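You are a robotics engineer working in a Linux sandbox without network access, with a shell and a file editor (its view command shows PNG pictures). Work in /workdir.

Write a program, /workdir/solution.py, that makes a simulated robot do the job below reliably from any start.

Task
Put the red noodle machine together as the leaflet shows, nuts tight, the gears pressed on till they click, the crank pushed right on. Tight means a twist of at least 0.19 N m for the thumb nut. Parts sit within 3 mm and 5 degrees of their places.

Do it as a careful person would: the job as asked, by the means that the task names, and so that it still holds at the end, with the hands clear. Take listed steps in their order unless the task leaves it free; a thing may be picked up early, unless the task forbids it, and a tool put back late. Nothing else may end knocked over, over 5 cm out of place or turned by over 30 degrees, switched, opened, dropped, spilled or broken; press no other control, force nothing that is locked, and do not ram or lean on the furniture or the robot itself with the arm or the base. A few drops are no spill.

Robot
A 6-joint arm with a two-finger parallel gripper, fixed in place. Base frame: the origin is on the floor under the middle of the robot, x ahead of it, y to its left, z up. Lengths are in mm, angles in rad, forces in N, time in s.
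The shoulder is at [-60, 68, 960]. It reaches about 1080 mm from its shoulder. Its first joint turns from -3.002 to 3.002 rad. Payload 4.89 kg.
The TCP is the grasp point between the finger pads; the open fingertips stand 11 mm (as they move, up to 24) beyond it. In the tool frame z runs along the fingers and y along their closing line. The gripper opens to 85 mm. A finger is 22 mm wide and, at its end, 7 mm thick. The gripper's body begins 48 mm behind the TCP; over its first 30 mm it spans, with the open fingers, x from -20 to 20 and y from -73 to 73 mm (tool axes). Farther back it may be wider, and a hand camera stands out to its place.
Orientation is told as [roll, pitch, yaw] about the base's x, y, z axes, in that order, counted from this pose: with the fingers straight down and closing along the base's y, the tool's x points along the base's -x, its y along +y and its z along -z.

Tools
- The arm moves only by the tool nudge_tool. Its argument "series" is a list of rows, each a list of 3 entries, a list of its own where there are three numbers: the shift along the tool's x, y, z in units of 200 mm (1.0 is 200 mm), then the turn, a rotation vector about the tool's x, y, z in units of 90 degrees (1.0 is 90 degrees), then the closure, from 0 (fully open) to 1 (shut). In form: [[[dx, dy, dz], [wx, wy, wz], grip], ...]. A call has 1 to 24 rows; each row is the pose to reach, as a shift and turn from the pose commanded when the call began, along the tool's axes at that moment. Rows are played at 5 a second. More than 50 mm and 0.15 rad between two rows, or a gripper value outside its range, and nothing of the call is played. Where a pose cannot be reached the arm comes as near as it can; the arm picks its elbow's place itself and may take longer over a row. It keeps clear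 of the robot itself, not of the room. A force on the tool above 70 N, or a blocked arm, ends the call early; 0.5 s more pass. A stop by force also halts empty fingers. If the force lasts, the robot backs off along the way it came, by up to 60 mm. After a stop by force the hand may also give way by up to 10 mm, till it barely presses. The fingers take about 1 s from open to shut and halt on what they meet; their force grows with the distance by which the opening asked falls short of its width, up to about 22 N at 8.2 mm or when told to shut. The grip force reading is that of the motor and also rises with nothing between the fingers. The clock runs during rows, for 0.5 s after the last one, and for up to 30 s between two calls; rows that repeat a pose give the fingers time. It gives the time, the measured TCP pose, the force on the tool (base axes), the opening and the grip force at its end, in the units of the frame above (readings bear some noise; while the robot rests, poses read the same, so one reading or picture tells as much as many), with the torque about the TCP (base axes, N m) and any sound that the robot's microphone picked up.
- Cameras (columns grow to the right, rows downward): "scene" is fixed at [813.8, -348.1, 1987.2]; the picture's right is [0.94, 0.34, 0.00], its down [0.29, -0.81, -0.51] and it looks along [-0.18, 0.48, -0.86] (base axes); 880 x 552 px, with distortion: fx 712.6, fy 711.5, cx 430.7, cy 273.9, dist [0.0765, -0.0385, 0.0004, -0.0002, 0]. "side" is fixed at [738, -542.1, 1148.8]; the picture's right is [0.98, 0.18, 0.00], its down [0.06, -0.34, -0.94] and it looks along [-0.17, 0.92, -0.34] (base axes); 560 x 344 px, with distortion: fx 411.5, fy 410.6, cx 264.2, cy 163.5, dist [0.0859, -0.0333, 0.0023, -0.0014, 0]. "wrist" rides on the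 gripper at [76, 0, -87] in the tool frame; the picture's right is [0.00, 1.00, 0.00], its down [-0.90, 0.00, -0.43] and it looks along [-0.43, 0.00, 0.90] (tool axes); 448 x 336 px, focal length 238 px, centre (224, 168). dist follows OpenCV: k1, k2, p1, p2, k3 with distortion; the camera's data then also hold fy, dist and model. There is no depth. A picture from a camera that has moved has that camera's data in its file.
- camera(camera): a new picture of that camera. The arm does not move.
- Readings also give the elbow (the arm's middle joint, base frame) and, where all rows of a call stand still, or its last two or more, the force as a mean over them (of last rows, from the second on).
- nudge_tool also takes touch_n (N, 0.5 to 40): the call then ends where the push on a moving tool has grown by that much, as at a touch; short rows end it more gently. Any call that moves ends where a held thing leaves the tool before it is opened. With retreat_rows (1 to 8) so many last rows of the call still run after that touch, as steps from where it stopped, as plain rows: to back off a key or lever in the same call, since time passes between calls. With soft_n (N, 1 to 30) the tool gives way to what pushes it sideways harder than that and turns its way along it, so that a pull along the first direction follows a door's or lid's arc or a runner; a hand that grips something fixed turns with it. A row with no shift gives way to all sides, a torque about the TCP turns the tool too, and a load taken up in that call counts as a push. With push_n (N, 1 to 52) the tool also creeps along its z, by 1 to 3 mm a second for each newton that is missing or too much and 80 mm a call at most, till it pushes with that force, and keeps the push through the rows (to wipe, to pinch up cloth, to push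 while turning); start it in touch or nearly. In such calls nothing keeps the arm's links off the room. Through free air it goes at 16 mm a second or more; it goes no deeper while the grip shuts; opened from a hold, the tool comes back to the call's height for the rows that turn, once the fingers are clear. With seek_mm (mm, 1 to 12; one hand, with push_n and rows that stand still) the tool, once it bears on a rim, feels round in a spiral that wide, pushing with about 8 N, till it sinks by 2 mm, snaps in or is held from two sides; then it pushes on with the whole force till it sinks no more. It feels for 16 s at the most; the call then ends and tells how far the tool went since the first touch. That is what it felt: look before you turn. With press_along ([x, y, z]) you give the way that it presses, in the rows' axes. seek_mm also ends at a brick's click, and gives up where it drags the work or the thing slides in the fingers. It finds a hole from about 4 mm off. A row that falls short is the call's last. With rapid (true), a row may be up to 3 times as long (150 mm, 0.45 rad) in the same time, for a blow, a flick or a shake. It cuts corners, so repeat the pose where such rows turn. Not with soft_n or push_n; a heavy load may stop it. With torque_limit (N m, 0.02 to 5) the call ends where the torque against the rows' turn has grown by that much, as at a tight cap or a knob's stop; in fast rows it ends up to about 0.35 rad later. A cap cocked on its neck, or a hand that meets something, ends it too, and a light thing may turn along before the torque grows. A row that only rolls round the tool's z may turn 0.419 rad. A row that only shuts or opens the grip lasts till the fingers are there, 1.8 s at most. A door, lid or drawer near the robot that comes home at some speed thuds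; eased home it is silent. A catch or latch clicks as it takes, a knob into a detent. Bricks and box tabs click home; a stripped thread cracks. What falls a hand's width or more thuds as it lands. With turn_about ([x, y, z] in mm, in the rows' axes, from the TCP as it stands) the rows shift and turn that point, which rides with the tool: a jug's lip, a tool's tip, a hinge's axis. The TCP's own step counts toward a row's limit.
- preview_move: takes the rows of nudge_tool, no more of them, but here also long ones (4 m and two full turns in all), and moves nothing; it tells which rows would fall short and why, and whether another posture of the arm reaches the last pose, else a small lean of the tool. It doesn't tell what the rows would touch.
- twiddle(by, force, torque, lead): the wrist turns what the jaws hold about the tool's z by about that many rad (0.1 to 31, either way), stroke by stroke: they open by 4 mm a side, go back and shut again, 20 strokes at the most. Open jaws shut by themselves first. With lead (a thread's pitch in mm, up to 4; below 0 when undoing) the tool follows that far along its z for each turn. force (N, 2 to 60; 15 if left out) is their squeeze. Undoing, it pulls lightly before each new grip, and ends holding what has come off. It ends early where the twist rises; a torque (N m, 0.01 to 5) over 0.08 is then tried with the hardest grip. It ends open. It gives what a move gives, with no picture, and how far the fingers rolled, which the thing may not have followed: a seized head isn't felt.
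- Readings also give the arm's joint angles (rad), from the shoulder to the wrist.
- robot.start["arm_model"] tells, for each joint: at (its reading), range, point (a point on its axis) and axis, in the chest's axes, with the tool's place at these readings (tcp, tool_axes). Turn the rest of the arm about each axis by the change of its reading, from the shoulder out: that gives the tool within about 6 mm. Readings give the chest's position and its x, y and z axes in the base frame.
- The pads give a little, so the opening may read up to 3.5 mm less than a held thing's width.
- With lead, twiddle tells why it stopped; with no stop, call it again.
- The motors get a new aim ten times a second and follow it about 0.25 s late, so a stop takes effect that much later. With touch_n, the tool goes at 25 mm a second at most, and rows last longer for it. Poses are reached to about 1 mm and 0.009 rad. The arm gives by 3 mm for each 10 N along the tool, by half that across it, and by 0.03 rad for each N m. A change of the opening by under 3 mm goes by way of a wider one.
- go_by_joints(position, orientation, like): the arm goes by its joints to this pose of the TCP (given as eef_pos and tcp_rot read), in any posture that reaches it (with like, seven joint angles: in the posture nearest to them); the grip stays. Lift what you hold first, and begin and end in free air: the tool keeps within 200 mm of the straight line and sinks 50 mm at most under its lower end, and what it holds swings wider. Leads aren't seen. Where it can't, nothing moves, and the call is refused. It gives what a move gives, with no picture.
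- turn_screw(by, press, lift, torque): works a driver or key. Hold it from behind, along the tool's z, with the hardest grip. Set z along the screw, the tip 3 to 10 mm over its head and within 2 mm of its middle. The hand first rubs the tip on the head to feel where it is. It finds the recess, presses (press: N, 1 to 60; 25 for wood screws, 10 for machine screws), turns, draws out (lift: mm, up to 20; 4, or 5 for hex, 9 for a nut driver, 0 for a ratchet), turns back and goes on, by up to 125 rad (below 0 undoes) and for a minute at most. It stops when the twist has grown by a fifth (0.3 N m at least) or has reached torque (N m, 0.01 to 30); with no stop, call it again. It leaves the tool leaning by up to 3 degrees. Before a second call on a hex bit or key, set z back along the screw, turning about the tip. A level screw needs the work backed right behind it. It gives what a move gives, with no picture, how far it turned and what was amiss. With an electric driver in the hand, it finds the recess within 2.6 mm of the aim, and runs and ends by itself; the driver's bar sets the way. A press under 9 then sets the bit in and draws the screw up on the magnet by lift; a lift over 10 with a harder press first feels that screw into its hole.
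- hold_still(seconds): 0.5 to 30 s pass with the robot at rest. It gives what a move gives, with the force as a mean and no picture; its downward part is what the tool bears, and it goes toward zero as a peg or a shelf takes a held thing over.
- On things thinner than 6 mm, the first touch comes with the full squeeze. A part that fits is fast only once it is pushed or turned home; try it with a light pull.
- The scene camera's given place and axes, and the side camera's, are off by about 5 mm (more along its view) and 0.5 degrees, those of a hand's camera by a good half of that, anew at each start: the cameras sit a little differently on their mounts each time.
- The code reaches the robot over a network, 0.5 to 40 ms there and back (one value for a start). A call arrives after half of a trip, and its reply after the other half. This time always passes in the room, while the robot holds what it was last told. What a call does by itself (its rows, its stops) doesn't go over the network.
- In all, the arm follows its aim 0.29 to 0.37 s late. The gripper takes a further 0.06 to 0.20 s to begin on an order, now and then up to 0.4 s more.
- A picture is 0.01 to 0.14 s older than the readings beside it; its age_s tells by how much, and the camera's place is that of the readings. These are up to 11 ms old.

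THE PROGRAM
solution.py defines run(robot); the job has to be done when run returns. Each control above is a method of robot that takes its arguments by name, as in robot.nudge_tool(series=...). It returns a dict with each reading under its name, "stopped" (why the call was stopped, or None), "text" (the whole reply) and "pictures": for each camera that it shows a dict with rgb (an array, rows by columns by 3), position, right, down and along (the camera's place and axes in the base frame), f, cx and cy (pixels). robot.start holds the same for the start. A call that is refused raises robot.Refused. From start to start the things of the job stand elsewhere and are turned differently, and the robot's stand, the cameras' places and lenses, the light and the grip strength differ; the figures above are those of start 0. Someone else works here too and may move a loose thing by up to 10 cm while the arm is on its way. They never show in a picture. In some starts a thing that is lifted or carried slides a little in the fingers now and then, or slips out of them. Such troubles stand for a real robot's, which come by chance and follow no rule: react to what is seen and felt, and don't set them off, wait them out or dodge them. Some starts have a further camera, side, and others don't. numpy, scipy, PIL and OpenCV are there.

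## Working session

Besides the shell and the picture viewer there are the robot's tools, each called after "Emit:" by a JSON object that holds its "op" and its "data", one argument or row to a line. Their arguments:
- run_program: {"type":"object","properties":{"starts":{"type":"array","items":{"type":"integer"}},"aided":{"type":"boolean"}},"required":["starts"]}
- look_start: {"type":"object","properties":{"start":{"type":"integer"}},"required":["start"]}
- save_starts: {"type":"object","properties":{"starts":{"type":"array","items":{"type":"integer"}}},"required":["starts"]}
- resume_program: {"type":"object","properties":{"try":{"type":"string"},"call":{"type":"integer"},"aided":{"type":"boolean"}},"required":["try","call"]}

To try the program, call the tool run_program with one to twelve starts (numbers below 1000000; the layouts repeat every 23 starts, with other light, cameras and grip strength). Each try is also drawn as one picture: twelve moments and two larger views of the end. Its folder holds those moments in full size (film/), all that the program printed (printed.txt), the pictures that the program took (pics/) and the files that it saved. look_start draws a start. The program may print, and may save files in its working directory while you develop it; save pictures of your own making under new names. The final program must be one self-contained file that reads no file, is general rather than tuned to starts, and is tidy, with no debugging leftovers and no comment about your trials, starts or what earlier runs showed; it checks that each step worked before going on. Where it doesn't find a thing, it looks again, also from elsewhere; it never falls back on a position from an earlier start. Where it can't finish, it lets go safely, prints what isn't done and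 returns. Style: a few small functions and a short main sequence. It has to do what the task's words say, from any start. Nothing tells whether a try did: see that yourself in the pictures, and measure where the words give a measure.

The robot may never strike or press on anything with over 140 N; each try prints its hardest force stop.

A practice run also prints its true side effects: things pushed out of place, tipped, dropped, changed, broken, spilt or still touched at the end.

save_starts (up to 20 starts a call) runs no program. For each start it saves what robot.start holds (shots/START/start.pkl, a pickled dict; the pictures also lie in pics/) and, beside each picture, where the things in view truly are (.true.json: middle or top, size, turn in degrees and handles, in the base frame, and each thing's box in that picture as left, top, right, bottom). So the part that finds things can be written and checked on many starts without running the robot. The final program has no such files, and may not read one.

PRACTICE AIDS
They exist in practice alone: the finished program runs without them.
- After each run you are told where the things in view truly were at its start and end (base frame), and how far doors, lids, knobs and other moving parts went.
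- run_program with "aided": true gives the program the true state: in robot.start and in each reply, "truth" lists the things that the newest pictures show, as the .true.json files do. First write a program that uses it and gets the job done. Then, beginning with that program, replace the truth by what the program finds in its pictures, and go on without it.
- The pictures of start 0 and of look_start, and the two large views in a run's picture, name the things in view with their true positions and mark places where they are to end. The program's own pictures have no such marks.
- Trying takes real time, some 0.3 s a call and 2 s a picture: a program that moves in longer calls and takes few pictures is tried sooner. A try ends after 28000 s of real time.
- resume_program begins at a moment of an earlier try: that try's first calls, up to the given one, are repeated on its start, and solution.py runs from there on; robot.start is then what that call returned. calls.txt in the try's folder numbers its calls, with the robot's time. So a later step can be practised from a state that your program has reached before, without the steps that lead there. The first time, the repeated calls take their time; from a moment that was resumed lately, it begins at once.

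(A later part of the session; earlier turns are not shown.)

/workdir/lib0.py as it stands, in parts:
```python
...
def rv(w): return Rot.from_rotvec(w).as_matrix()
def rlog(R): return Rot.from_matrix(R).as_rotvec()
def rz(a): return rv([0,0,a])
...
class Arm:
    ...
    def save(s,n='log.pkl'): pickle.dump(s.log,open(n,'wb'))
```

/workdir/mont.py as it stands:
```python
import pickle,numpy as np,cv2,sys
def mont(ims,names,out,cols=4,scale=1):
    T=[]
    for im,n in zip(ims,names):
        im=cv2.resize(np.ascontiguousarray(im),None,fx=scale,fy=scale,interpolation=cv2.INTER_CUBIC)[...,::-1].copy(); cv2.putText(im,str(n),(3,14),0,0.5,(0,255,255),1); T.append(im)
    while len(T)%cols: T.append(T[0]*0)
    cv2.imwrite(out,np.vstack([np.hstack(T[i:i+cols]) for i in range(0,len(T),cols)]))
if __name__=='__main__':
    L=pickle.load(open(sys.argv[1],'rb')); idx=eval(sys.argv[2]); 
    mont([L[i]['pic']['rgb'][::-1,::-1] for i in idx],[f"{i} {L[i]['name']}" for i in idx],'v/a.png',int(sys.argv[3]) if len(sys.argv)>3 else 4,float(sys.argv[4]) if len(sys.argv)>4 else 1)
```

View /workdir/v/a.png

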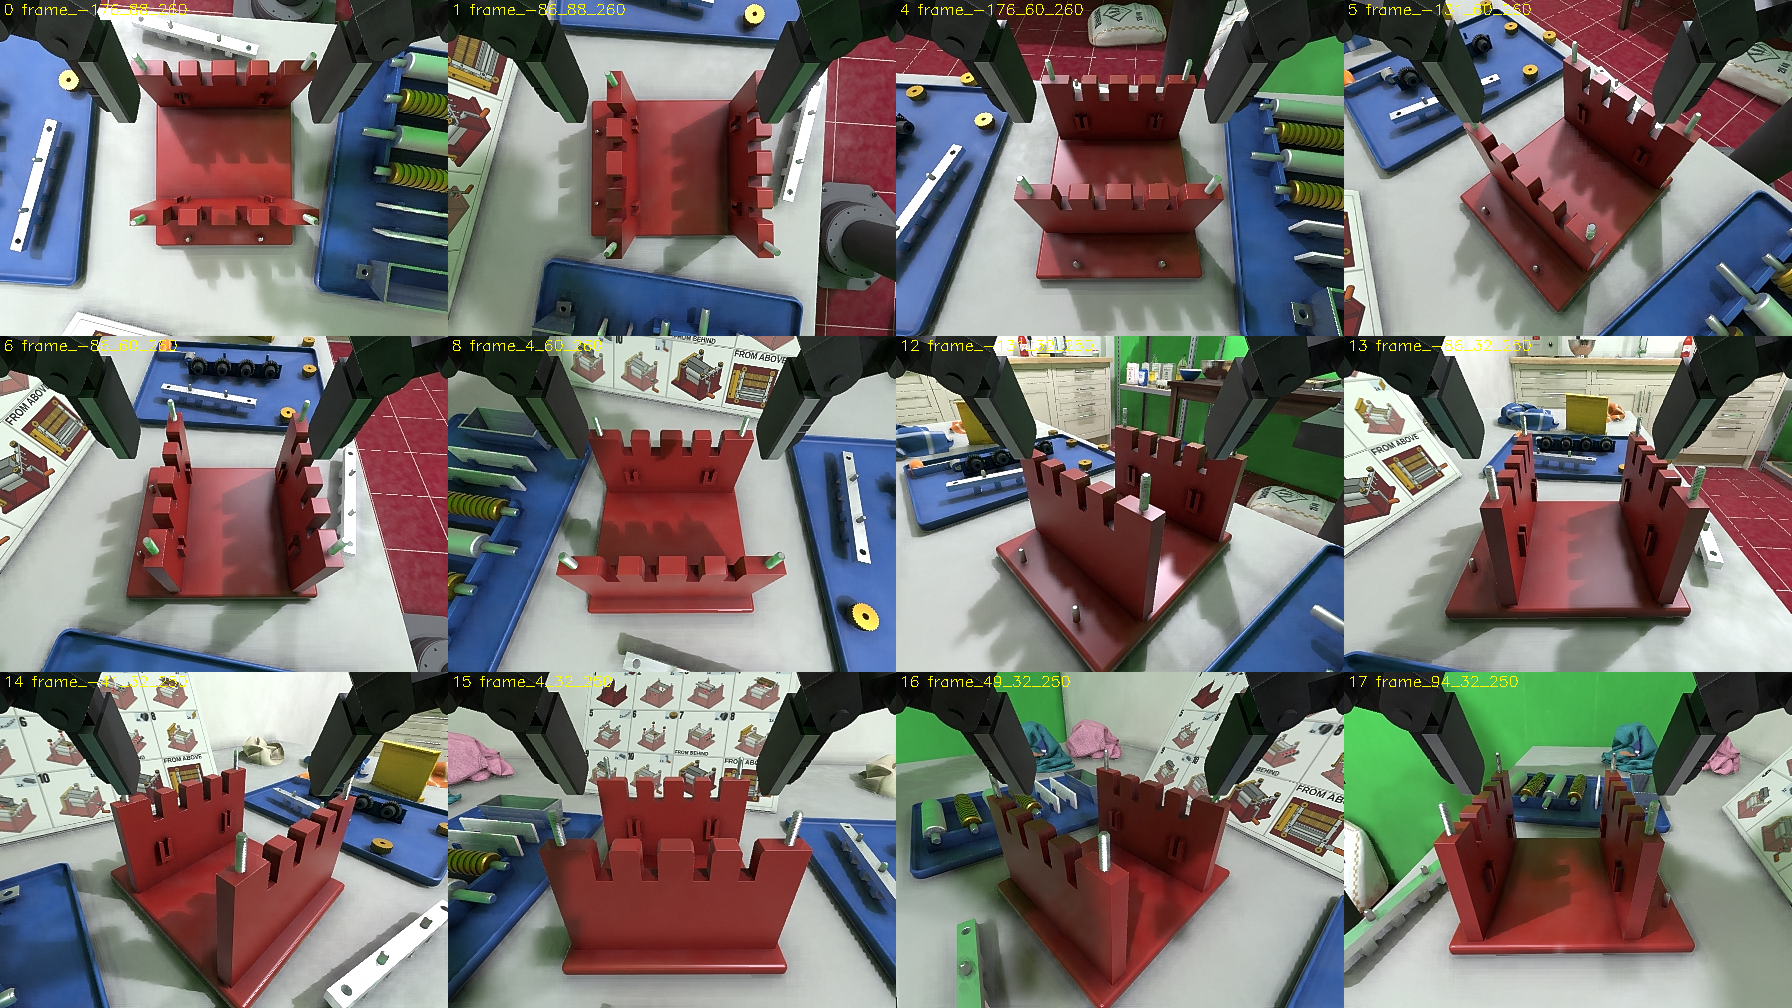

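```bash
cd /workdir; python3 -c "
import pickle,numpy as np
from lib0 import *
L=pickle.load(open('runs/005_start19/log.pkl','rb'))
A=np.vstack([np.hstack([l['R'],np.eye(3)]) for l in L]); b=np.hstack([l['pic']['position']-l['p'] for l in L])
x=np.linalg.lstsq(A,b,rcond=None)[0]; print(x.round(2),(A@x-b).std())
W=np.array([rlog(np.array([l['pic'][k] for k in('right','down','along')]).T@CAMR.T@l['R'].T) for l in L]); print(W.mean(0),W.std(0))
W2=np.array([l['R'].T@w for l,w in zip(L,W)]); print(W2.mean(0),W2.std(0))
"; python3 mont.py runs/005_start19/log.pkl "[18,19,21,24,25,28,31,32,34,36,38,39,40,41,42,44,45,46,47,48]"
```

```text
[ 7.632e+01 -4.000e-02 -8.662e+01  1.530e+00  1.500e-01 -6.200e-01] 0.16394635215345393
[ 0.00054628 -0.00054898  0.00112468] [0.00103589 0.0008146  0.00060639]
[-0.00034897  0.00089784 -0.00095114] [0.00102623 0.00086131 0.00058436]
```

View /workdir/v/a.png

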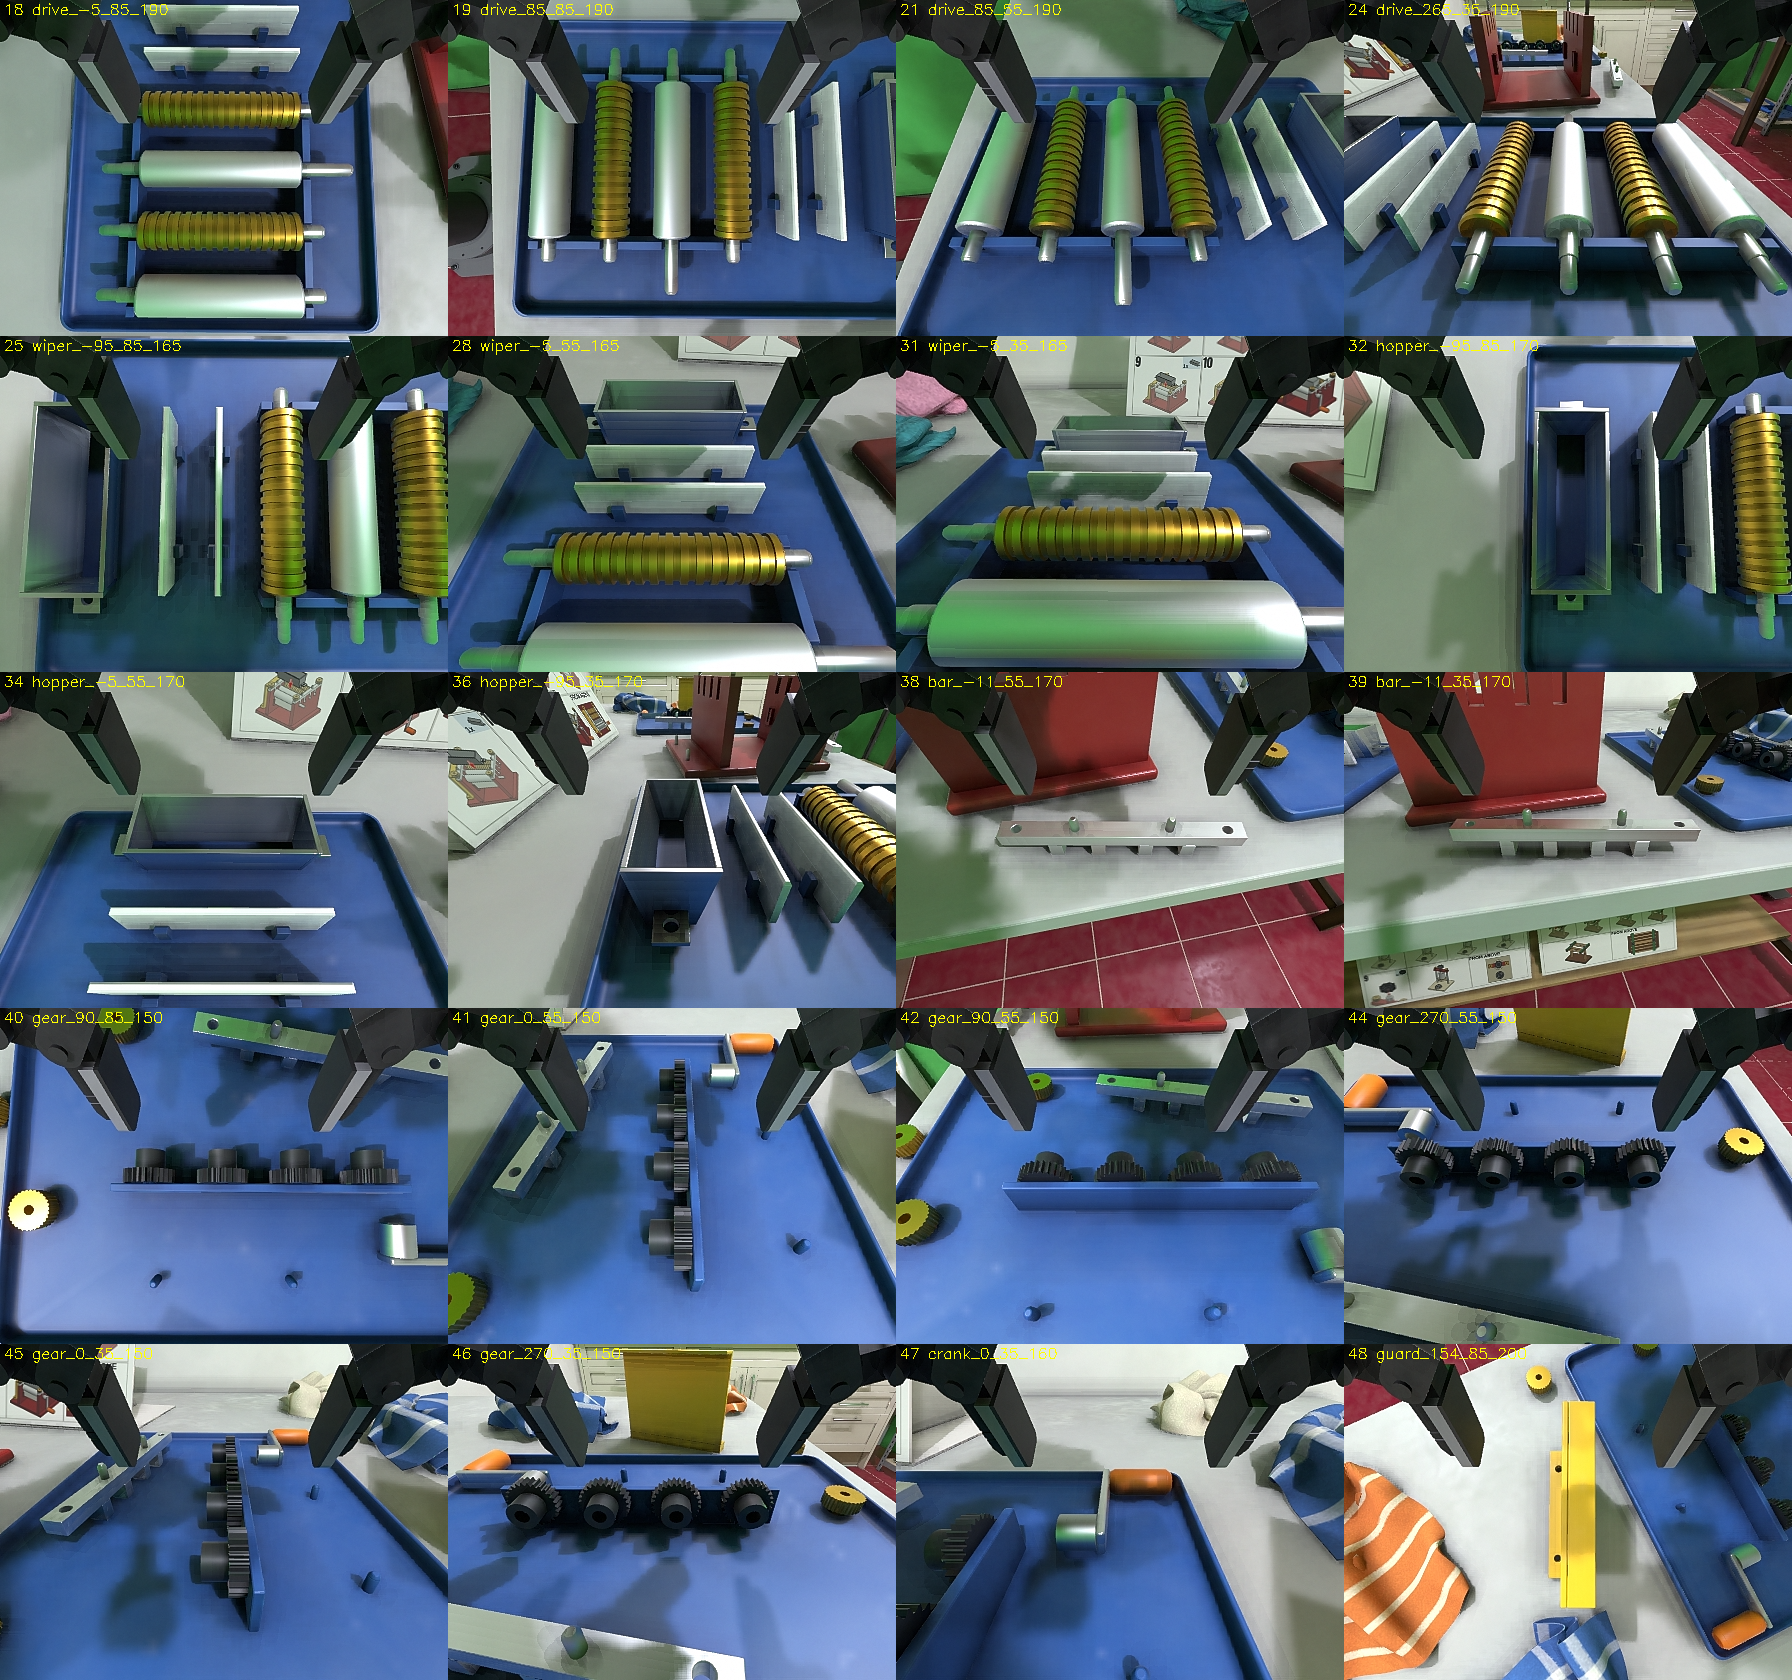

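```bash
cd /workdir; cat > ba.py <<'E'
import pickle,sys,numpy as np,cv2
from lib0 import *
from scipy.optimize import least_squares
def camof(pic,h):
    C=np.array([pic[k] for k in('right','down','along')],float).T
    u,_,v=np.linalg.svd(C); C=u@v
    return pic['position']+C@h[:3],C@rv(h[3:6])
def calib(L):
    sift=cv2.SIFT_create(contrastThreshold=0.02); F=[]
    mask=np.full((336,448),255,np.uint8); mask[205:,:140]=0; mask[205:,308:]=0
    for l in L:
        g=cv2.cvtColor(l['pic']['rgb'],cv2.COLOR_RGB2GRAY); k,d=sift.detectAndCompute(g,mask)
        F.append((np.array([q.pt for q in k])-0.25,d))
    M=[]
    for i in range(len(L)):
        for j in range(i):
            m=[(a.queryIdx,a.trainIdx) for a,b in cv2.BFMatcher().knnMatch(F[i][1],F[j][1],k=2) if a.distance<0.65*b.distance]
            M+=[(i,j,*F[i][0][a],*F[j][0][b]) for a,b in m]
    M=np.array(M); I,J=M[:,0].astype(int),M[:,1].astype(int)
    def res(h):
        cs=[camof(l['pic'],h) for l in L]; O=np.array([c[0] for c in cs]); C=np.array([c[1] for c in cs])
        f=237.5+(h[6] if len(h)>6 else 0)
        r=lambda uv,K:np.einsum('nij,nj->ni',C[K],np.c_[(uv-[223.5,167.5])/f,np.ones(len(uv))])
        a,b=r(M[:,2:4],I),r(M[:,4:6],J); t=O[J]-O[I]
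        return np.sum(np.cross(a,b)*t,1)/np.sqrt(np.sum(np.cross(t,a)**2+np.cross(t,b)**2,1))*f
    h=np.zeros(6)
    for s in(3,1,0.3):
        h=least_squares(res,h,loss='cauchy',f_scale=s,x_scale=[1,1,1,.005,.005,.005]).x
    r=res(h); print(len(r),(abs(r)<1).sum(),r[abs(r)<1].std(),np.median(abs(r[abs(r)<2])),h[:3].round(2),np.degrees(h[3:]).round(3),'tool',(CAMR@h[:3]).round(2))
    h7=least_squares(res,np.r_[h,0],loss='cauchy',f_scale=.3,x_scale=[1,1,1,.005,.005,.005,1]).x; print(h7.round(4))
    return h
if __name__=='__main__':
    L=pickle.load(open(sys.argv[1],'rb')); h=calib(L); np.save(sys.argv[1]+'.h.npy',h)
    calib(L[::2]); calib(L[1::2])
E
python3 ba.py runs/005_start19/log.pkl
```

```text
4076 854 0.43034695809453516 0.32215878325433556 [ 0.47 -2.54  3.52] [ 0.06  -0.209 -0.08 ] tool [0.78 0.47 4.27]
[ 4.9320e-01 -2.2231e+00  4.2409e+00  2.1000e-03 -3.7000e-03 -1.5000e-03
 -9.7950e-01]
985 170 0.4357895353666448 0.333785594836095 [ 0.42 -2.74  4.63] [ 0.007 -0.205 -0.172] tool [0.48 0.42 5.36]
[ 3.7780e-01 -1.8696e+00  5.7900e+00  3.0000e-03 -3.5000e-03 -2.2000e-03
 -1.8530e+00]
972 197 0.41602849542915143 0.3145718457551312 [ 0.2  -2.65  3.61] [ 0.055 -0.179 -0.053] tool [0.84 0.2  4.4 ]
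[ 2.9260e-01 -3.0969e+00  2.2503e+00 -8.0000e-04 -3.3000e-03 -6.0000e-04
  1.7126e+00]
```

```bash
cd /workdir; cat > rect.py <<'E'
import pickle,numpy as np,cv2
from lib0 import *
from ba import camof
def rect(l,h,T,o,u,v,ur,vr,s=5,gamma=0.8):
    """plane o+a*u+b*v in the local frame T=(R,t); b grows upward"""
    a,b=np.meshgrid(np.arange(ur[0],ur[1],1/s),np.arange(vr[1],vr[0],-1/s))
    X=(np.array(o)+a[...,None]*np.array(u)+b[...,None]*np.array(v))@T[0].T+T[1]
    O,C=camof(l['pic'],h); Y=(X-O)@C
    im=cv2.remap(l['pic']['rgb'],(Y[...,0]/Y[...,2]*237.5+223.5).astype('f4'),(Y[...,1]/Y[...,2]*237.5+167.5).astype('f4'),cv2.INTER_CUBIC)
    im=((im/255.)**gamma*255).astype('u1')[...,::-1].copy(); g=im.copy()
    for x in range(int(np.ceil(ur[0]/10))*10,int(ur[1]),10):
        cv2.line(g,(int((x-ur[0])*s),0),(int((x-ur[0])*s),9999),(255,255,0),1); cv2.putText(im,str(x),(int((x-ur[0])*s)+2,12),0,.4,(0,255,255)); cv2.putText(g,str(x),(int((x-ur[0])*s)+2,12),0,.4,(0,255,255))
    for y in range(int(np.ceil(vr[0]/10))*10,int(vr[1]),10):
        cv2.line(g,(0,int((vr[1]-y)*s)),(9999,int((vr[1]-y)*s)),(255,255,0),1); cv2.putText(im,str(y),(1,int((vr[1]-y)*s)-2),0,.4,(0,255,255)); cv2.putText(g,str(y),(1,int((vr[1]-y)*s)-2),0,.4,(0,255,255))
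    return cv2.addWeighted(im,.72,g,.28,0)
def stack(rows,out='v/a.png'):
    R=[]
    for r in rows:
        H=max(i.shape[0] for i in r); R.append(np.hstack([np.pad(i,((0,H-i.shape[0]),(0,4),(0,0))) for i in r]))
    W=max(i.shape[1] for i in R); cv2.imwrite(out,np.vstack([np.pad(i,((0,4),(0,W-i.shape[1]),(0,0))) for i in R]))
def pose(x,y,z,yaw): return rz(np.radians(yaw)),np.array([x,y,z],float)
X,Y,Z=np.eye(3)
E
python3 -c "
from rect import *
L=pickle.load(open('runs/005_start19/log.pkl','rb')); h=np.load('runs/005_start19/log.pkl.h.npy')
T=pose(758,-215,740,-176)
stack([[rect(L[13],h,T,[0,-84,0],X,Z,(-115,115),(-5,145),4),rect(L[15],h,T,[86,0,0],Y,Z,(-100,100),(-5,145),4)],
[rect(L[1],h,T,[0,0,115],X,Y,(-115,115),(-95,95),4),rect(L[8],h,T,[-48,0,0],Y,Z,(-100,100),(-5,145),4,0.6)]])
"
```

```text
(no output)
```

View /workdir/v/a.png

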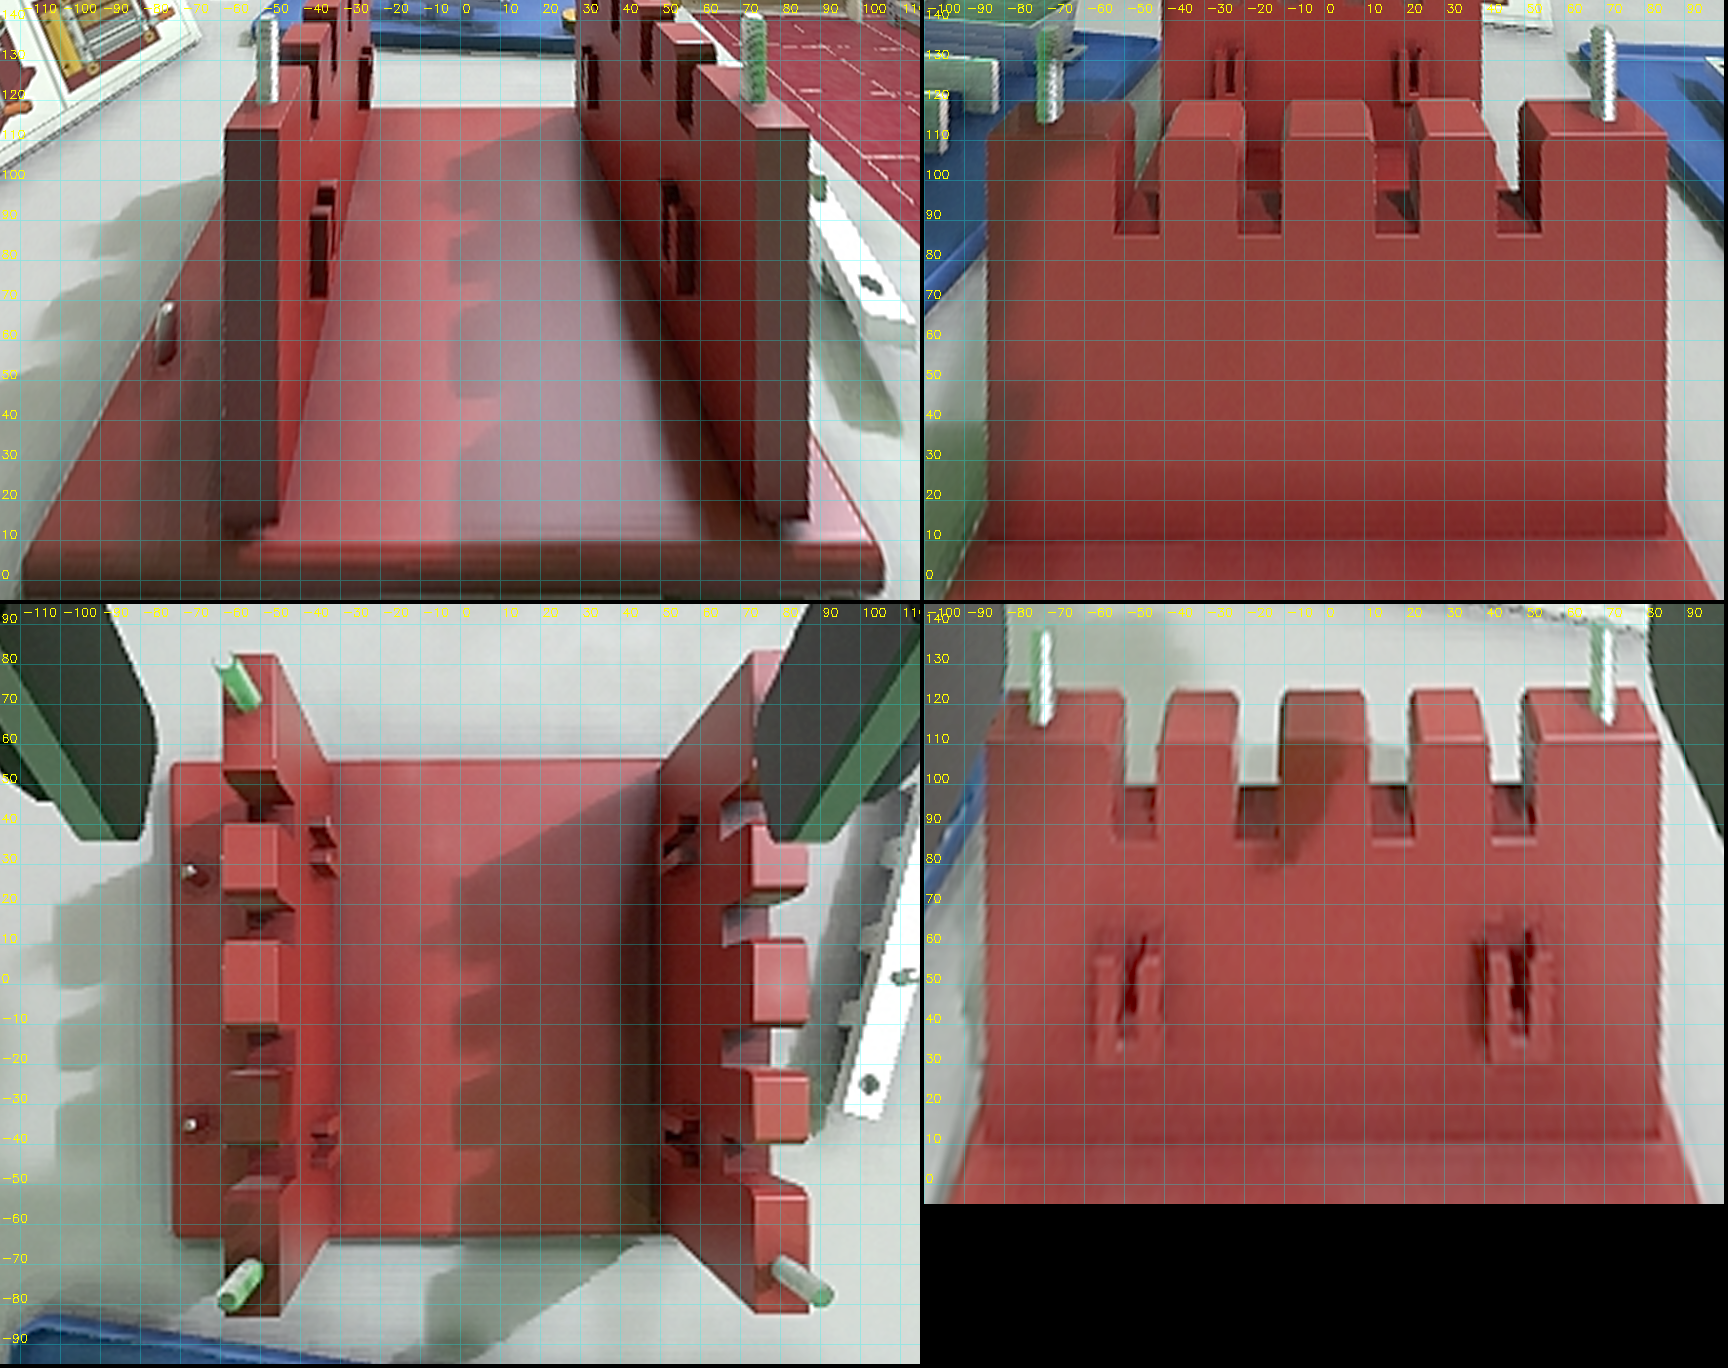

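```bash
cd /workdir; cat > vis.py <<'E'
import numpy as np, cv2
from scipy.optimize import least_squares
from lib0 import *
def T_of(R=np.eye(3),t=(0,0,0)):
    T=np.eye(4); T[:3,:3]=R; T[:3,3]=t; return T
def ap(T,P): return np.asarray(P,float)@T[:3,:3].T+T[:3,3]
def D(v): return T_of(rv(v[3:6]),v[:3])
def unit(v): return v/np.maximum(np.linalg.norm(v,axis=-1,keepdims=True),1e-9)
def prism(axis,poly,a,b,poly2=None):
    return np.array([np.insert(np.array(q,float),axis,c,axis=1) for q,c in((poly,a),(poly if poly2 is None else poly2,b))])
def rect_(x0,x1,y0,y1): return [(x0,y0),(x1,y0),(x1,y1),(x0,y1)]
def box(x0,x1,y0,y1,z0,z1): return prism(2,rect_(x0,x1,y0,y1),z0,z1)
def circle(r,c=(0,0)):
    a=np.arange(20)*np.pi/10; return np.c_[np.cos(a),np.sin(a)]*r+c
def rod(axis,r,a,b,c=(0,0)): return prism(axis,circle(r,c),a,b)
def faces(s):
    A,B=s; c=s.mean((0,1)); cap=np.cross(A[1]-A[0],A[2]-A[1])
    N=unit(np.vstack([np.cross(np.roll(A,-1,0)-A,B-A),cap,cap])); P=np.vstack([A,A[0],B[0]])
    N*=np.sign(np.sum(N*(P-c),1))[:,None]
    return N,np.sum(N*P,1)
class Shape:
    def __init__(s,solids,holes=(),gap=2.):
        s.solids=solids; s.holes=list(holes); s.planes=[faces(q) for q in solids]; rows=[]; idx=[]
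        for k,q in enumerate(solids+s.holes):
            N=faces(q)[0]; n=q.shape[1]; hole=k>=len(solids)
            for i in range(n):
                j=(i+1)%n
                for a,b,f,g in(((0,i),(0,j),i,n),((1,i),(1,j),i,n+1),((0,i),(1,i),i,(i-1)%n))[:2 if hole else 3]:
                    m=int(np.linalg.norm(q[b]-q[a])/gap+0.6)
                    if m==0 and n>8 and i%2==0: m=1
                    for t in (np.arange(m)+.5)/max(m,1):
                        rows.append([q[a]+t*(q[b]-q[a]),unit(q[b]-q[a]),N[g] if hole else N[f],N[g]]); idx.append((k,*a,*b,t,hole))
        P,Tn,n1,n2=np.array(rows).transpose(1,0,2); idx=np.array(idx)
        sharp=np.sum(n1*n2,1)<0.85; hole=idx[:,6]>0
        filled=sum(s.inside(P+0.05*(a*n1+b*n2))*1 for a,b in((1,1),(1,-1),(-1,1)))
        keep=hole|np.where(sharp,filled%2==0,~s.inside(P+0.05*n1))
        s.P,s.Tn,s.n1,s.n2,s.sharp,s.idx=[v[keep] for v in(P,Tn,n1,n2,sharp|hole,idx)]
        s.concave=(filled==2)[keep]&~hole[keep]&sharp[keep]
    def inside(s,P): return np.any([np.all(P@N.T<d,1) for N,d in s.planes],0)
    def hides(s,eye,P):
        out=np.zeros(len(P),bool); V=eye-P
        for N,d in s.planes:
            num=d-0.15-P@N.T; den=V@N.T; t=num/np.where(abs(den)<1e-9,1e-9,den)
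            out|=np.where(den<0,t,0).max(1)<np.where(den>=0,t,1).min(1)
        return out
    def seen(s,eye):
        V=eye-s.P; a,b=np.sum(V*s.n1,1)>0,np.sum(V*s.n2,1)>0
        i=np.flatnonzero((a^b)|(s.sharp&a&b))
        return i[~s.hides(eye,s.P[i])]
    def repoint(s,solids,holes=()):
        Q=list(solids)+list(holes); off=np.cumsum([0]+[q.shape[1]*2 for q in Q]); V=np.vstack([q.reshape(-1,3) for q in Q]); n=np.array([q.shape[1] for q in Q])
        k,a0,a1,b0,b1=s.idx[:,:5].astype(int).T; t=s.idx[:,5:6]
        return V[off[k]+a0*n[k]+a1]*(1-t)+V[off[k]+b0*n[k]+b1]*t
OPEN=np.ones((336,448),np.uint8)
for m in(1,-1):
    cv2.fillPoly(OPEN,[np.array([(224+m*(x-224),y) for x,y in[(0,336),(0,290),(50,275),(62,250),(100,208),(142,208),(142,245),(100,336)]])],0)
class View:
    def __init__(s,pic,mask=OPEN):
        C=np.array([pic[k] for k in('right','down','along')],float).T; u,_,v=np.linalg.svd(C)
        s.T=T_of(u@v,pic['position']); s.f=pic['f']; s.c=np.array([pic['cx'],pic['cy']])-0.5
        s.rgb=pic['rgb']; s.im=cv2.GaussianBlur(s.rgb.astype('f4'),(0,0),0.6); s.mask=mask
    def px(s,P,h):
        Y=ap(np.linalg.inv(s.T@D(h)),P); return Y[:,:2]/np.maximum(Y[:,2:],1)*s.f+s.c
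    def eye(s,h): return ap(s.T,h[:3])
def edges(v,h,shape,T,r,others=()):
    i=shape.seen(ap(np.linalg.inv(T),v.eye(h))); P=ap(T,shape.P[i])
    ok=np.ones(len(i),bool)
    for sh,U in others:
        Ui=np.linalg.inv(U); ok&=~sh.hides(ap(Ui,v.eye(h)),ap(Ui,P))
    uv=v.px(P,h); t=unit(v.px(P+shape.Tn[i]@T[:3,:3].T*.1,h)-uv); n=t[:,::-1]*[1,-1]
    H,W=v.mask.shape; ok&=(uv>2).all(1)&(uv<[W-3,H-3]).all(1)
    ok[ok]=v.mask[uv[ok,1].round().astype(int),uv[ok,0].round().astype(int)]>0
    i,uv,t,n=i[ok],uv[ok],t[ok],n[ok]
    if len(i)==0: return i,uv,n,np.zeros(0),np.zeros(0)
    k=np.arange(-r-1,r+1.01,.5)
    prof=sum(cv2.remap(v.im,(uv[:,None]+k[:,None]*n[:,None]+a*t[:,None]).astype('f4'),None,cv2.INTER_CUBIC,borderMode=cv2.BORDER_REPLICATE) for a in(-1,0,1))/3
    g=np.linalg.norm(prof[:,2:]-prof[:,:-2],axis=2); k=k[1:-1]
    peak=(g[:,1:-1]>=g[:,:-2])&(g[:,1:-1]>g[:,2:])
    sc=peak*np.sqrt(g[:,1:-1])*np.exp(-(k[1:-1]/(r+.5))**2); j=sc.argmax(1)+1; a=np.arange(len(j))
    g0,g1,g2=g[a,j-1],g[a,j],g[a,j+1]
    off=k[j]+np.clip(0.25*(g0-g2)/np.minimum(g0-2*g1+g2,-1e-6),-.5,.5)
    w=np.clip((g1-4)/20,0,1)*(sc.max(1)>0)
    return i,uv+off[:,None]*n,n,w,off
def overlay(v,h,items,scale=3,others=()):
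    im=cv2.resize(v.rgb,None,fx=scale,fy=scale,interpolation=cv2.INTER_CUBIC); im=((im/255.)**.75*255).astype('u1'); U=[]
    for sh,T in items:
        i,q,n,w,off=edges(v,h,sh,T,2,others)
        for p,o,ww in zip(q-off[:,None]*n,off,w):
            cv2.circle(im,tuple((((p+.5)*scale-.5)*16).astype(int)),14,(0,255,0) if abs(o)<.6 and ww>0 else (255,0,255),-1,cv2.LINE_AA,4); U.append(p*scale)
    if not U: return im[:10,:10]
    a=np.maximum(np.min(U,0)-25,0).astype(int); b=(np.max(U,0)+25).astype(int)
    return np.ascontiguousarray(im[a[1]:b[1],a[0]:b[0]][::-1,::-1,::-1])
def fit_dims(build,dims,free,views,T,h,free_pose=(0,1,5),free_h=False,radii=(4,3,2,1.5,1.5),others=(),verbose=True):
    dims=dict(dims); fp=list(free_pose)
    for r in radii:
        sh=Shape(*build(**dims)); M=[edges(v,h,sh,T,r,others) for v in views]
        def un(x):
            d=dict(dims); d.update({k:dims[k]+a for k,a in zip(free,x)}); e=np.zeros(6); e[fp]=x[len(free):len(free)+len(fp)]; e[3:]/=100
            return d,T@D(e),h+(x[-6:]*[1,1,1,.01,.01,.01] if free_h else 0)
        def res(x):
            d,U,hh=un(x); P=ap(U,sh.repoint(*build(**d)))
            return np.hstack([np.sum((v.px(P[i],hh)-q)*n,1)*np.sqrt(w) for v,(i,q,n,w,_) in zip(views,M)]+[x*0.05])
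        o=least_squares(res,np.zeros(len(free)+len(fp)+6*free_h),loss='cauchy',f_scale=r/5,max_nfev=12,diff_step=None); dims,T,h=un(o.x)
    if verbose:
        print({k:round(float(dims[k]),2) for k in free},'pose',T[:3,3].round(2),np.degrees(rlog(T[:3,:3])).round(2),'med',np.median(abs(o.fun[o.fun!=0])).round(3),len(o.fun))
        if free_h: print('h',(CAMR@h[:3]).round(2),np.degrees(h[3:]).round(3))
    return dims,T,h
E
cat > models.py <<'E'
from vis import *
def frame(xi=60,xo=74,wy=85,top=112,s1=17.5,s2=47.5,sw=5.4,sb=86.5,ch=1.5,cz=4,sy=72,sr=3,st=137,bz=10,gy=48.5,gg=2.5,gw=8.5,gx=54,gt=62,gb=34,gf=38,px=-105,py=45,pr=3,pt=24,bx0=-120,bx1=92,by=90):
    S=[box(bx0,bx1,-by,by,0,bz)]
    cuts=[-wy,-s2-sw,-s2+sw,-s1-sw,-s1+sw,s1-sw,s1+sw,s2-sw,s2+sw,wy]
    for m in(1,-1):
        S.append(box(m*xi,m*xo,-wy,wy,bz,sb))
        for k in range(5):
            a,b=cuts[2*k:2*k+2]; ca,cb=(ch if k else 0.001),(ch if k<4 else 0.001)
            S.append(prism(0,[(a,sb),(b,sb),(b,top-cz),(b-cb,top),(a+ca,top),(a,top-cz)],m*xi,m*xo))
        for n in(1,-1):
            S.append(rod(2,sr,top,st,(m*(xi+xo)/2,n*sy)))
            S+=[box(m*gx,m*xi,n*gy+k*gg,n*gy+k*gw,gb,gt) for k in(1,-1)]
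        S.append(rod(2,pr,bz,pt,(px,m*py)))
    return S,[]
E
cat > t1.py <<'E'
from models import *; from rect import stack; import pickle,inspect,time
def defaults(f): return {k:p.default for k,p in inspect.signature(f).parameters.items()}
L=pickle.load(open('runs/005_start19/log.pkl','rb')); V=[View(l['pic']) for l in L]
if __name__=='__main__':
    h=np.load('runs/005_start19/log.pkl.h.npy')
    T=T_of(rz(np.radians(-176)),(758,-215,740))@T_of(t=(14,0,0))
    d=defaults(frame); t=time.time()
    d,T,h=fit_dims(frame,d,[],V[:18],T,h,free_pose=range(6),free_h=True,radii=(3,2))
    d,T,h=fit_dims(frame,d,[k for k in d if k not in('bx0','bx1','by','gf','top')],V[:18],T,h,free_pose=range(6),free_h=True,radii=(3,2,1.5,1.5))
    print(time.time()-t)
    pickle.dump((d,T,h),open('frame19.pkl','wb'))
    sh=Shape(*frame(**d))
    for v in V[:18]:
        _,U,_=fit_dims(frame,d,[],[v],T,h,free_pose=(0,1,5),radii=(1.5,),verbose=False); E=np.linalg.inv(T)@U; print(E[:2,3].round(2),np.degrees(rlog(E[:3,:3]))[2].round(2),end='; ')
    stack([[overlay(V[i],h,[(sh,T)]) for i in(12,8)],[overlay(V[i],h,[(sh,T)]) for i in(1,14)]])
E
python3 t1.py
```

```text
{} pose [ 744.48 -216.4   741.66] [ 4.0000e-01  1.0000e-02 -1.7582e+02] med 0.453 37053
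h [0.7  0.84 2.42] [ 0.197 -0.3   -0.013]
{'xi': 60.71, 'xo': 74.56, 'wy': 84.63, 's1': 17.17, 's2': 47.48, 'sw': 5.57, 'sb': 86.89, 'ch': 1.83, 'cz': 3.13, 'sy': 72.75, 'sr': 2.85, 'st': 134.75, 'bz': 10.41, 'gy': 47.47, 'gg': 2.59, 'gw': 7.32, 'gx': 54.72, 'gt': 65.36, 'gb': 39.62, 'px': -105.42, 'py': 44.53, 'pr': 2.58, 'pt': 26.13} pose [ 744.12 -216.4   741.49] [ 1.5000e-01 -0.0000e+00 -1.7571e+02] med 0.222 36857
h [1.94 0.61 1.84] [ 0.03  -0.232 -0.061]
10.90938401222229
[0.03 0.03] -0.01; [-0.03  0.01] -0.01; [-0.06  0.29] -0.02; [-0.1  -0.01] -0.01; [-0.23 -0.14] -0.05; [ 0.08 -0.05] 0.0; [-0.13  0.06] -0.01; [ 0.11 -0.09] -0.01; [-0.17 -0.22] 0.02; [0.01 0.39] 0.02; [-0.    0.04] -0.03; [-0.01  0.06] -0.01; [0.04 0.02] 0.02; [0.05 0.02] 0.02; [-0.   -0.04] 0.02; [0.05 0.09] 0.01; [-0.04 -0.27] 0.01; [ 0.42 -0.21] -0.01; 
```

View /workdir/v/a.png

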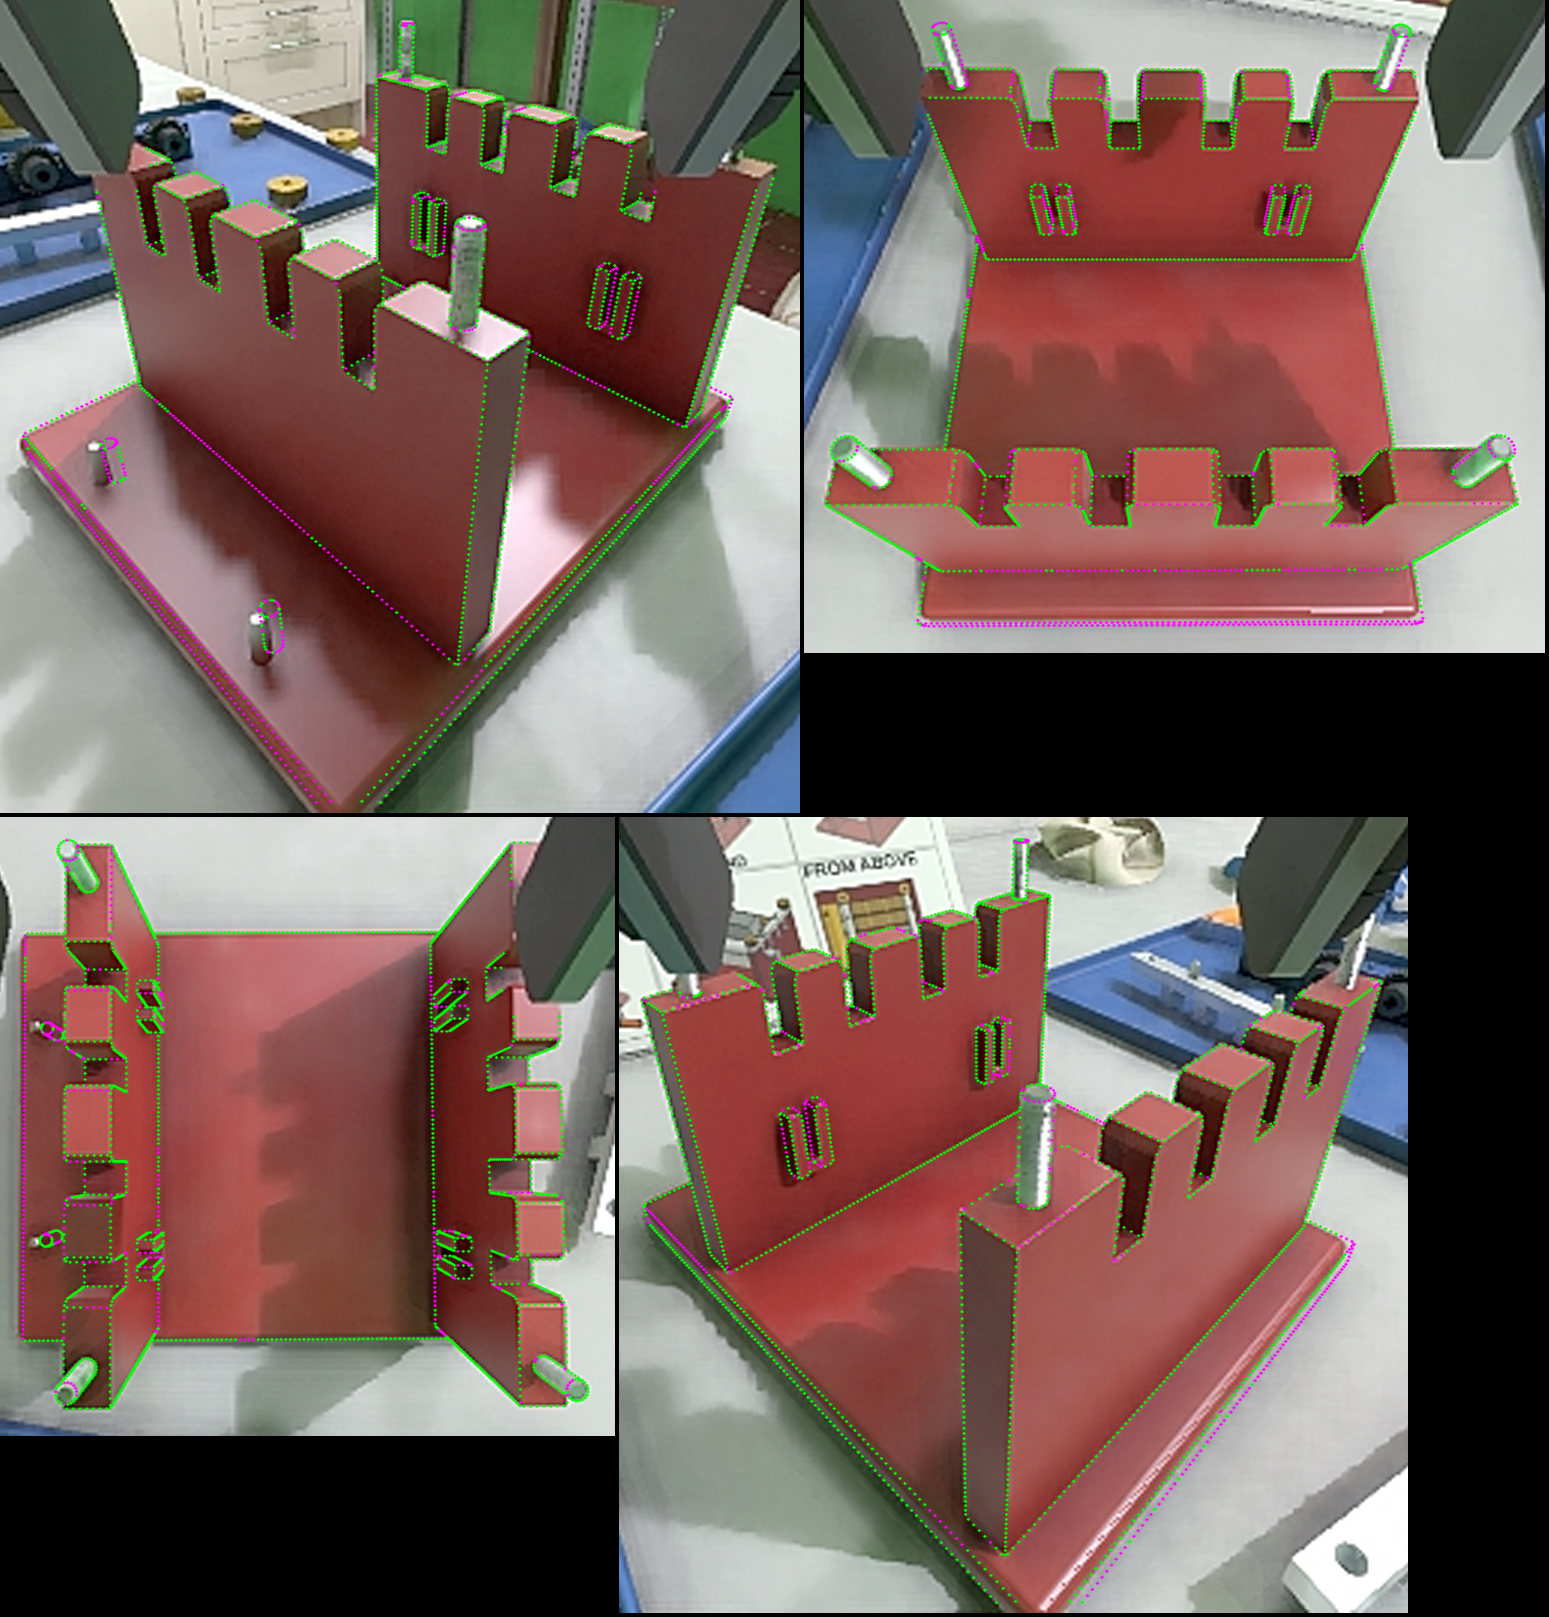

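```bash
cd /workdir; cat > t2.py <<'E'
from t1 import *
d,T,h=pickle.load(open('frame19.pkl','rb')); d['px']=-109; d['py']=45; d['pt']=23
for _ in range(2): d,T,h=fit_dims(frame,d,[k for k in d if k not in('gf','top')],V[:18],T,h,free_pose=range(6),free_h=True,radii=(2,1.5,1.5,1.2))
pickle.dump((d,T,h),open('frame19.pkl','wb'))
E
python3 t2.py; python3 -c "
from rect import *
L=pickle.load(open('runs/005_start19/log.pkl','rb')); h=pickle.load(open('frame19.pkl','rb'))[2]
R=pose(712,53,740,-95); B=pose(593,-265,740,-11); G=pose(737,-529,740,0); H=pose(890,42,740,-95); C=pose(881,-600,740,0)
stack([[rect(L[18],h,R,[0,0,25],X,Y,(-105,105),(-25,62),4.5),rect(L[39],h,B,[-7,0,0],Y,Z,(-90,90),(-5,48),4.5)],
[rect(L[40],h,G,[0,0,26],X,Y,(-30,30),(-25,25),7,.5),rect(L[46],h,G,[0,10,0],X,Z,(-30,30),(0,50),7,.45),rect(L[45],h,G,[-45,0,0],Y,Z,(-25,25),(0,50),7,.5),rect(L[47],h,C,[0,0,15],X,Y,(-50,50),(-45,45),5)],
[rect(L[32],h,H,[0,0,45],X,Y,(-85,85),(-35,35),5),rect(L[32],h,H,[0,0,12],X,Y,(-90,-40),(-35,35),5),rect(L[36],h,H,[-62,0,0],Y,Z,(-35,35),(-15,55),5,.6)]])
"
```

```text
{'xi': 61.21, 'xo': 75.16, 'wy': 85.31, 's1': 17.3, 's2': 47.87, 'sw': 5.62, 'sb': 86.66, 'ch': 1.87, 'cz': 3.15, 'sy': 73.33, 'sr': 2.94, 'st': 134.52, 'bz': 9.2, 'gy': 47.85, 'gg': 2.58, 'gw': 7.4, 'gx': 55.13, 'gt': 64.96, 'gb': 39.02, 'px': -111.58, 'py': 45.69, 'pr': 2.31, 'pt': 25.58, 'bx0': -123.13, 'bx1': 90.95, 'by': 90.67} pose [ 743.93 -216.42  741.85] [ 8.0000e-02 -0.0000e+00 -1.7566e+02] med 0.207 36663
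h [ 2.85  0.53 -0.  ] [ 0.032 -0.216 -0.101]
{'xi': 61.19, 'xo': 75.14, 'wy': 85.28, 's1': 17.3, 's2': 47.85, 'sw': 5.62, 'sb': 86.67, 'ch': 1.87, 'cz': 3.15, 'sy': 73.31, 'sr': 2.95, 'st': 134.4, 'bz': 9.23, 'gy': 47.83, 'gg': 2.58, 'gw': 7.39, 'gx': 55.12, 'gt': 64.98, 'gb': 39.04, 'px': -111.55, 'py': 45.69, 'pr': 2.31, 'pt': 25.62, 'bx0': -123.11, 'bx1': 90.91, 'by': 90.64} pose [ 743.93 -216.42  741.83] [ 8.0000e-02  0.0000e+00 -1.7566e+02] med 0.207 36664
h [2.82 0.53 0.06] [ 0.032 -0.215 -0.103]
```

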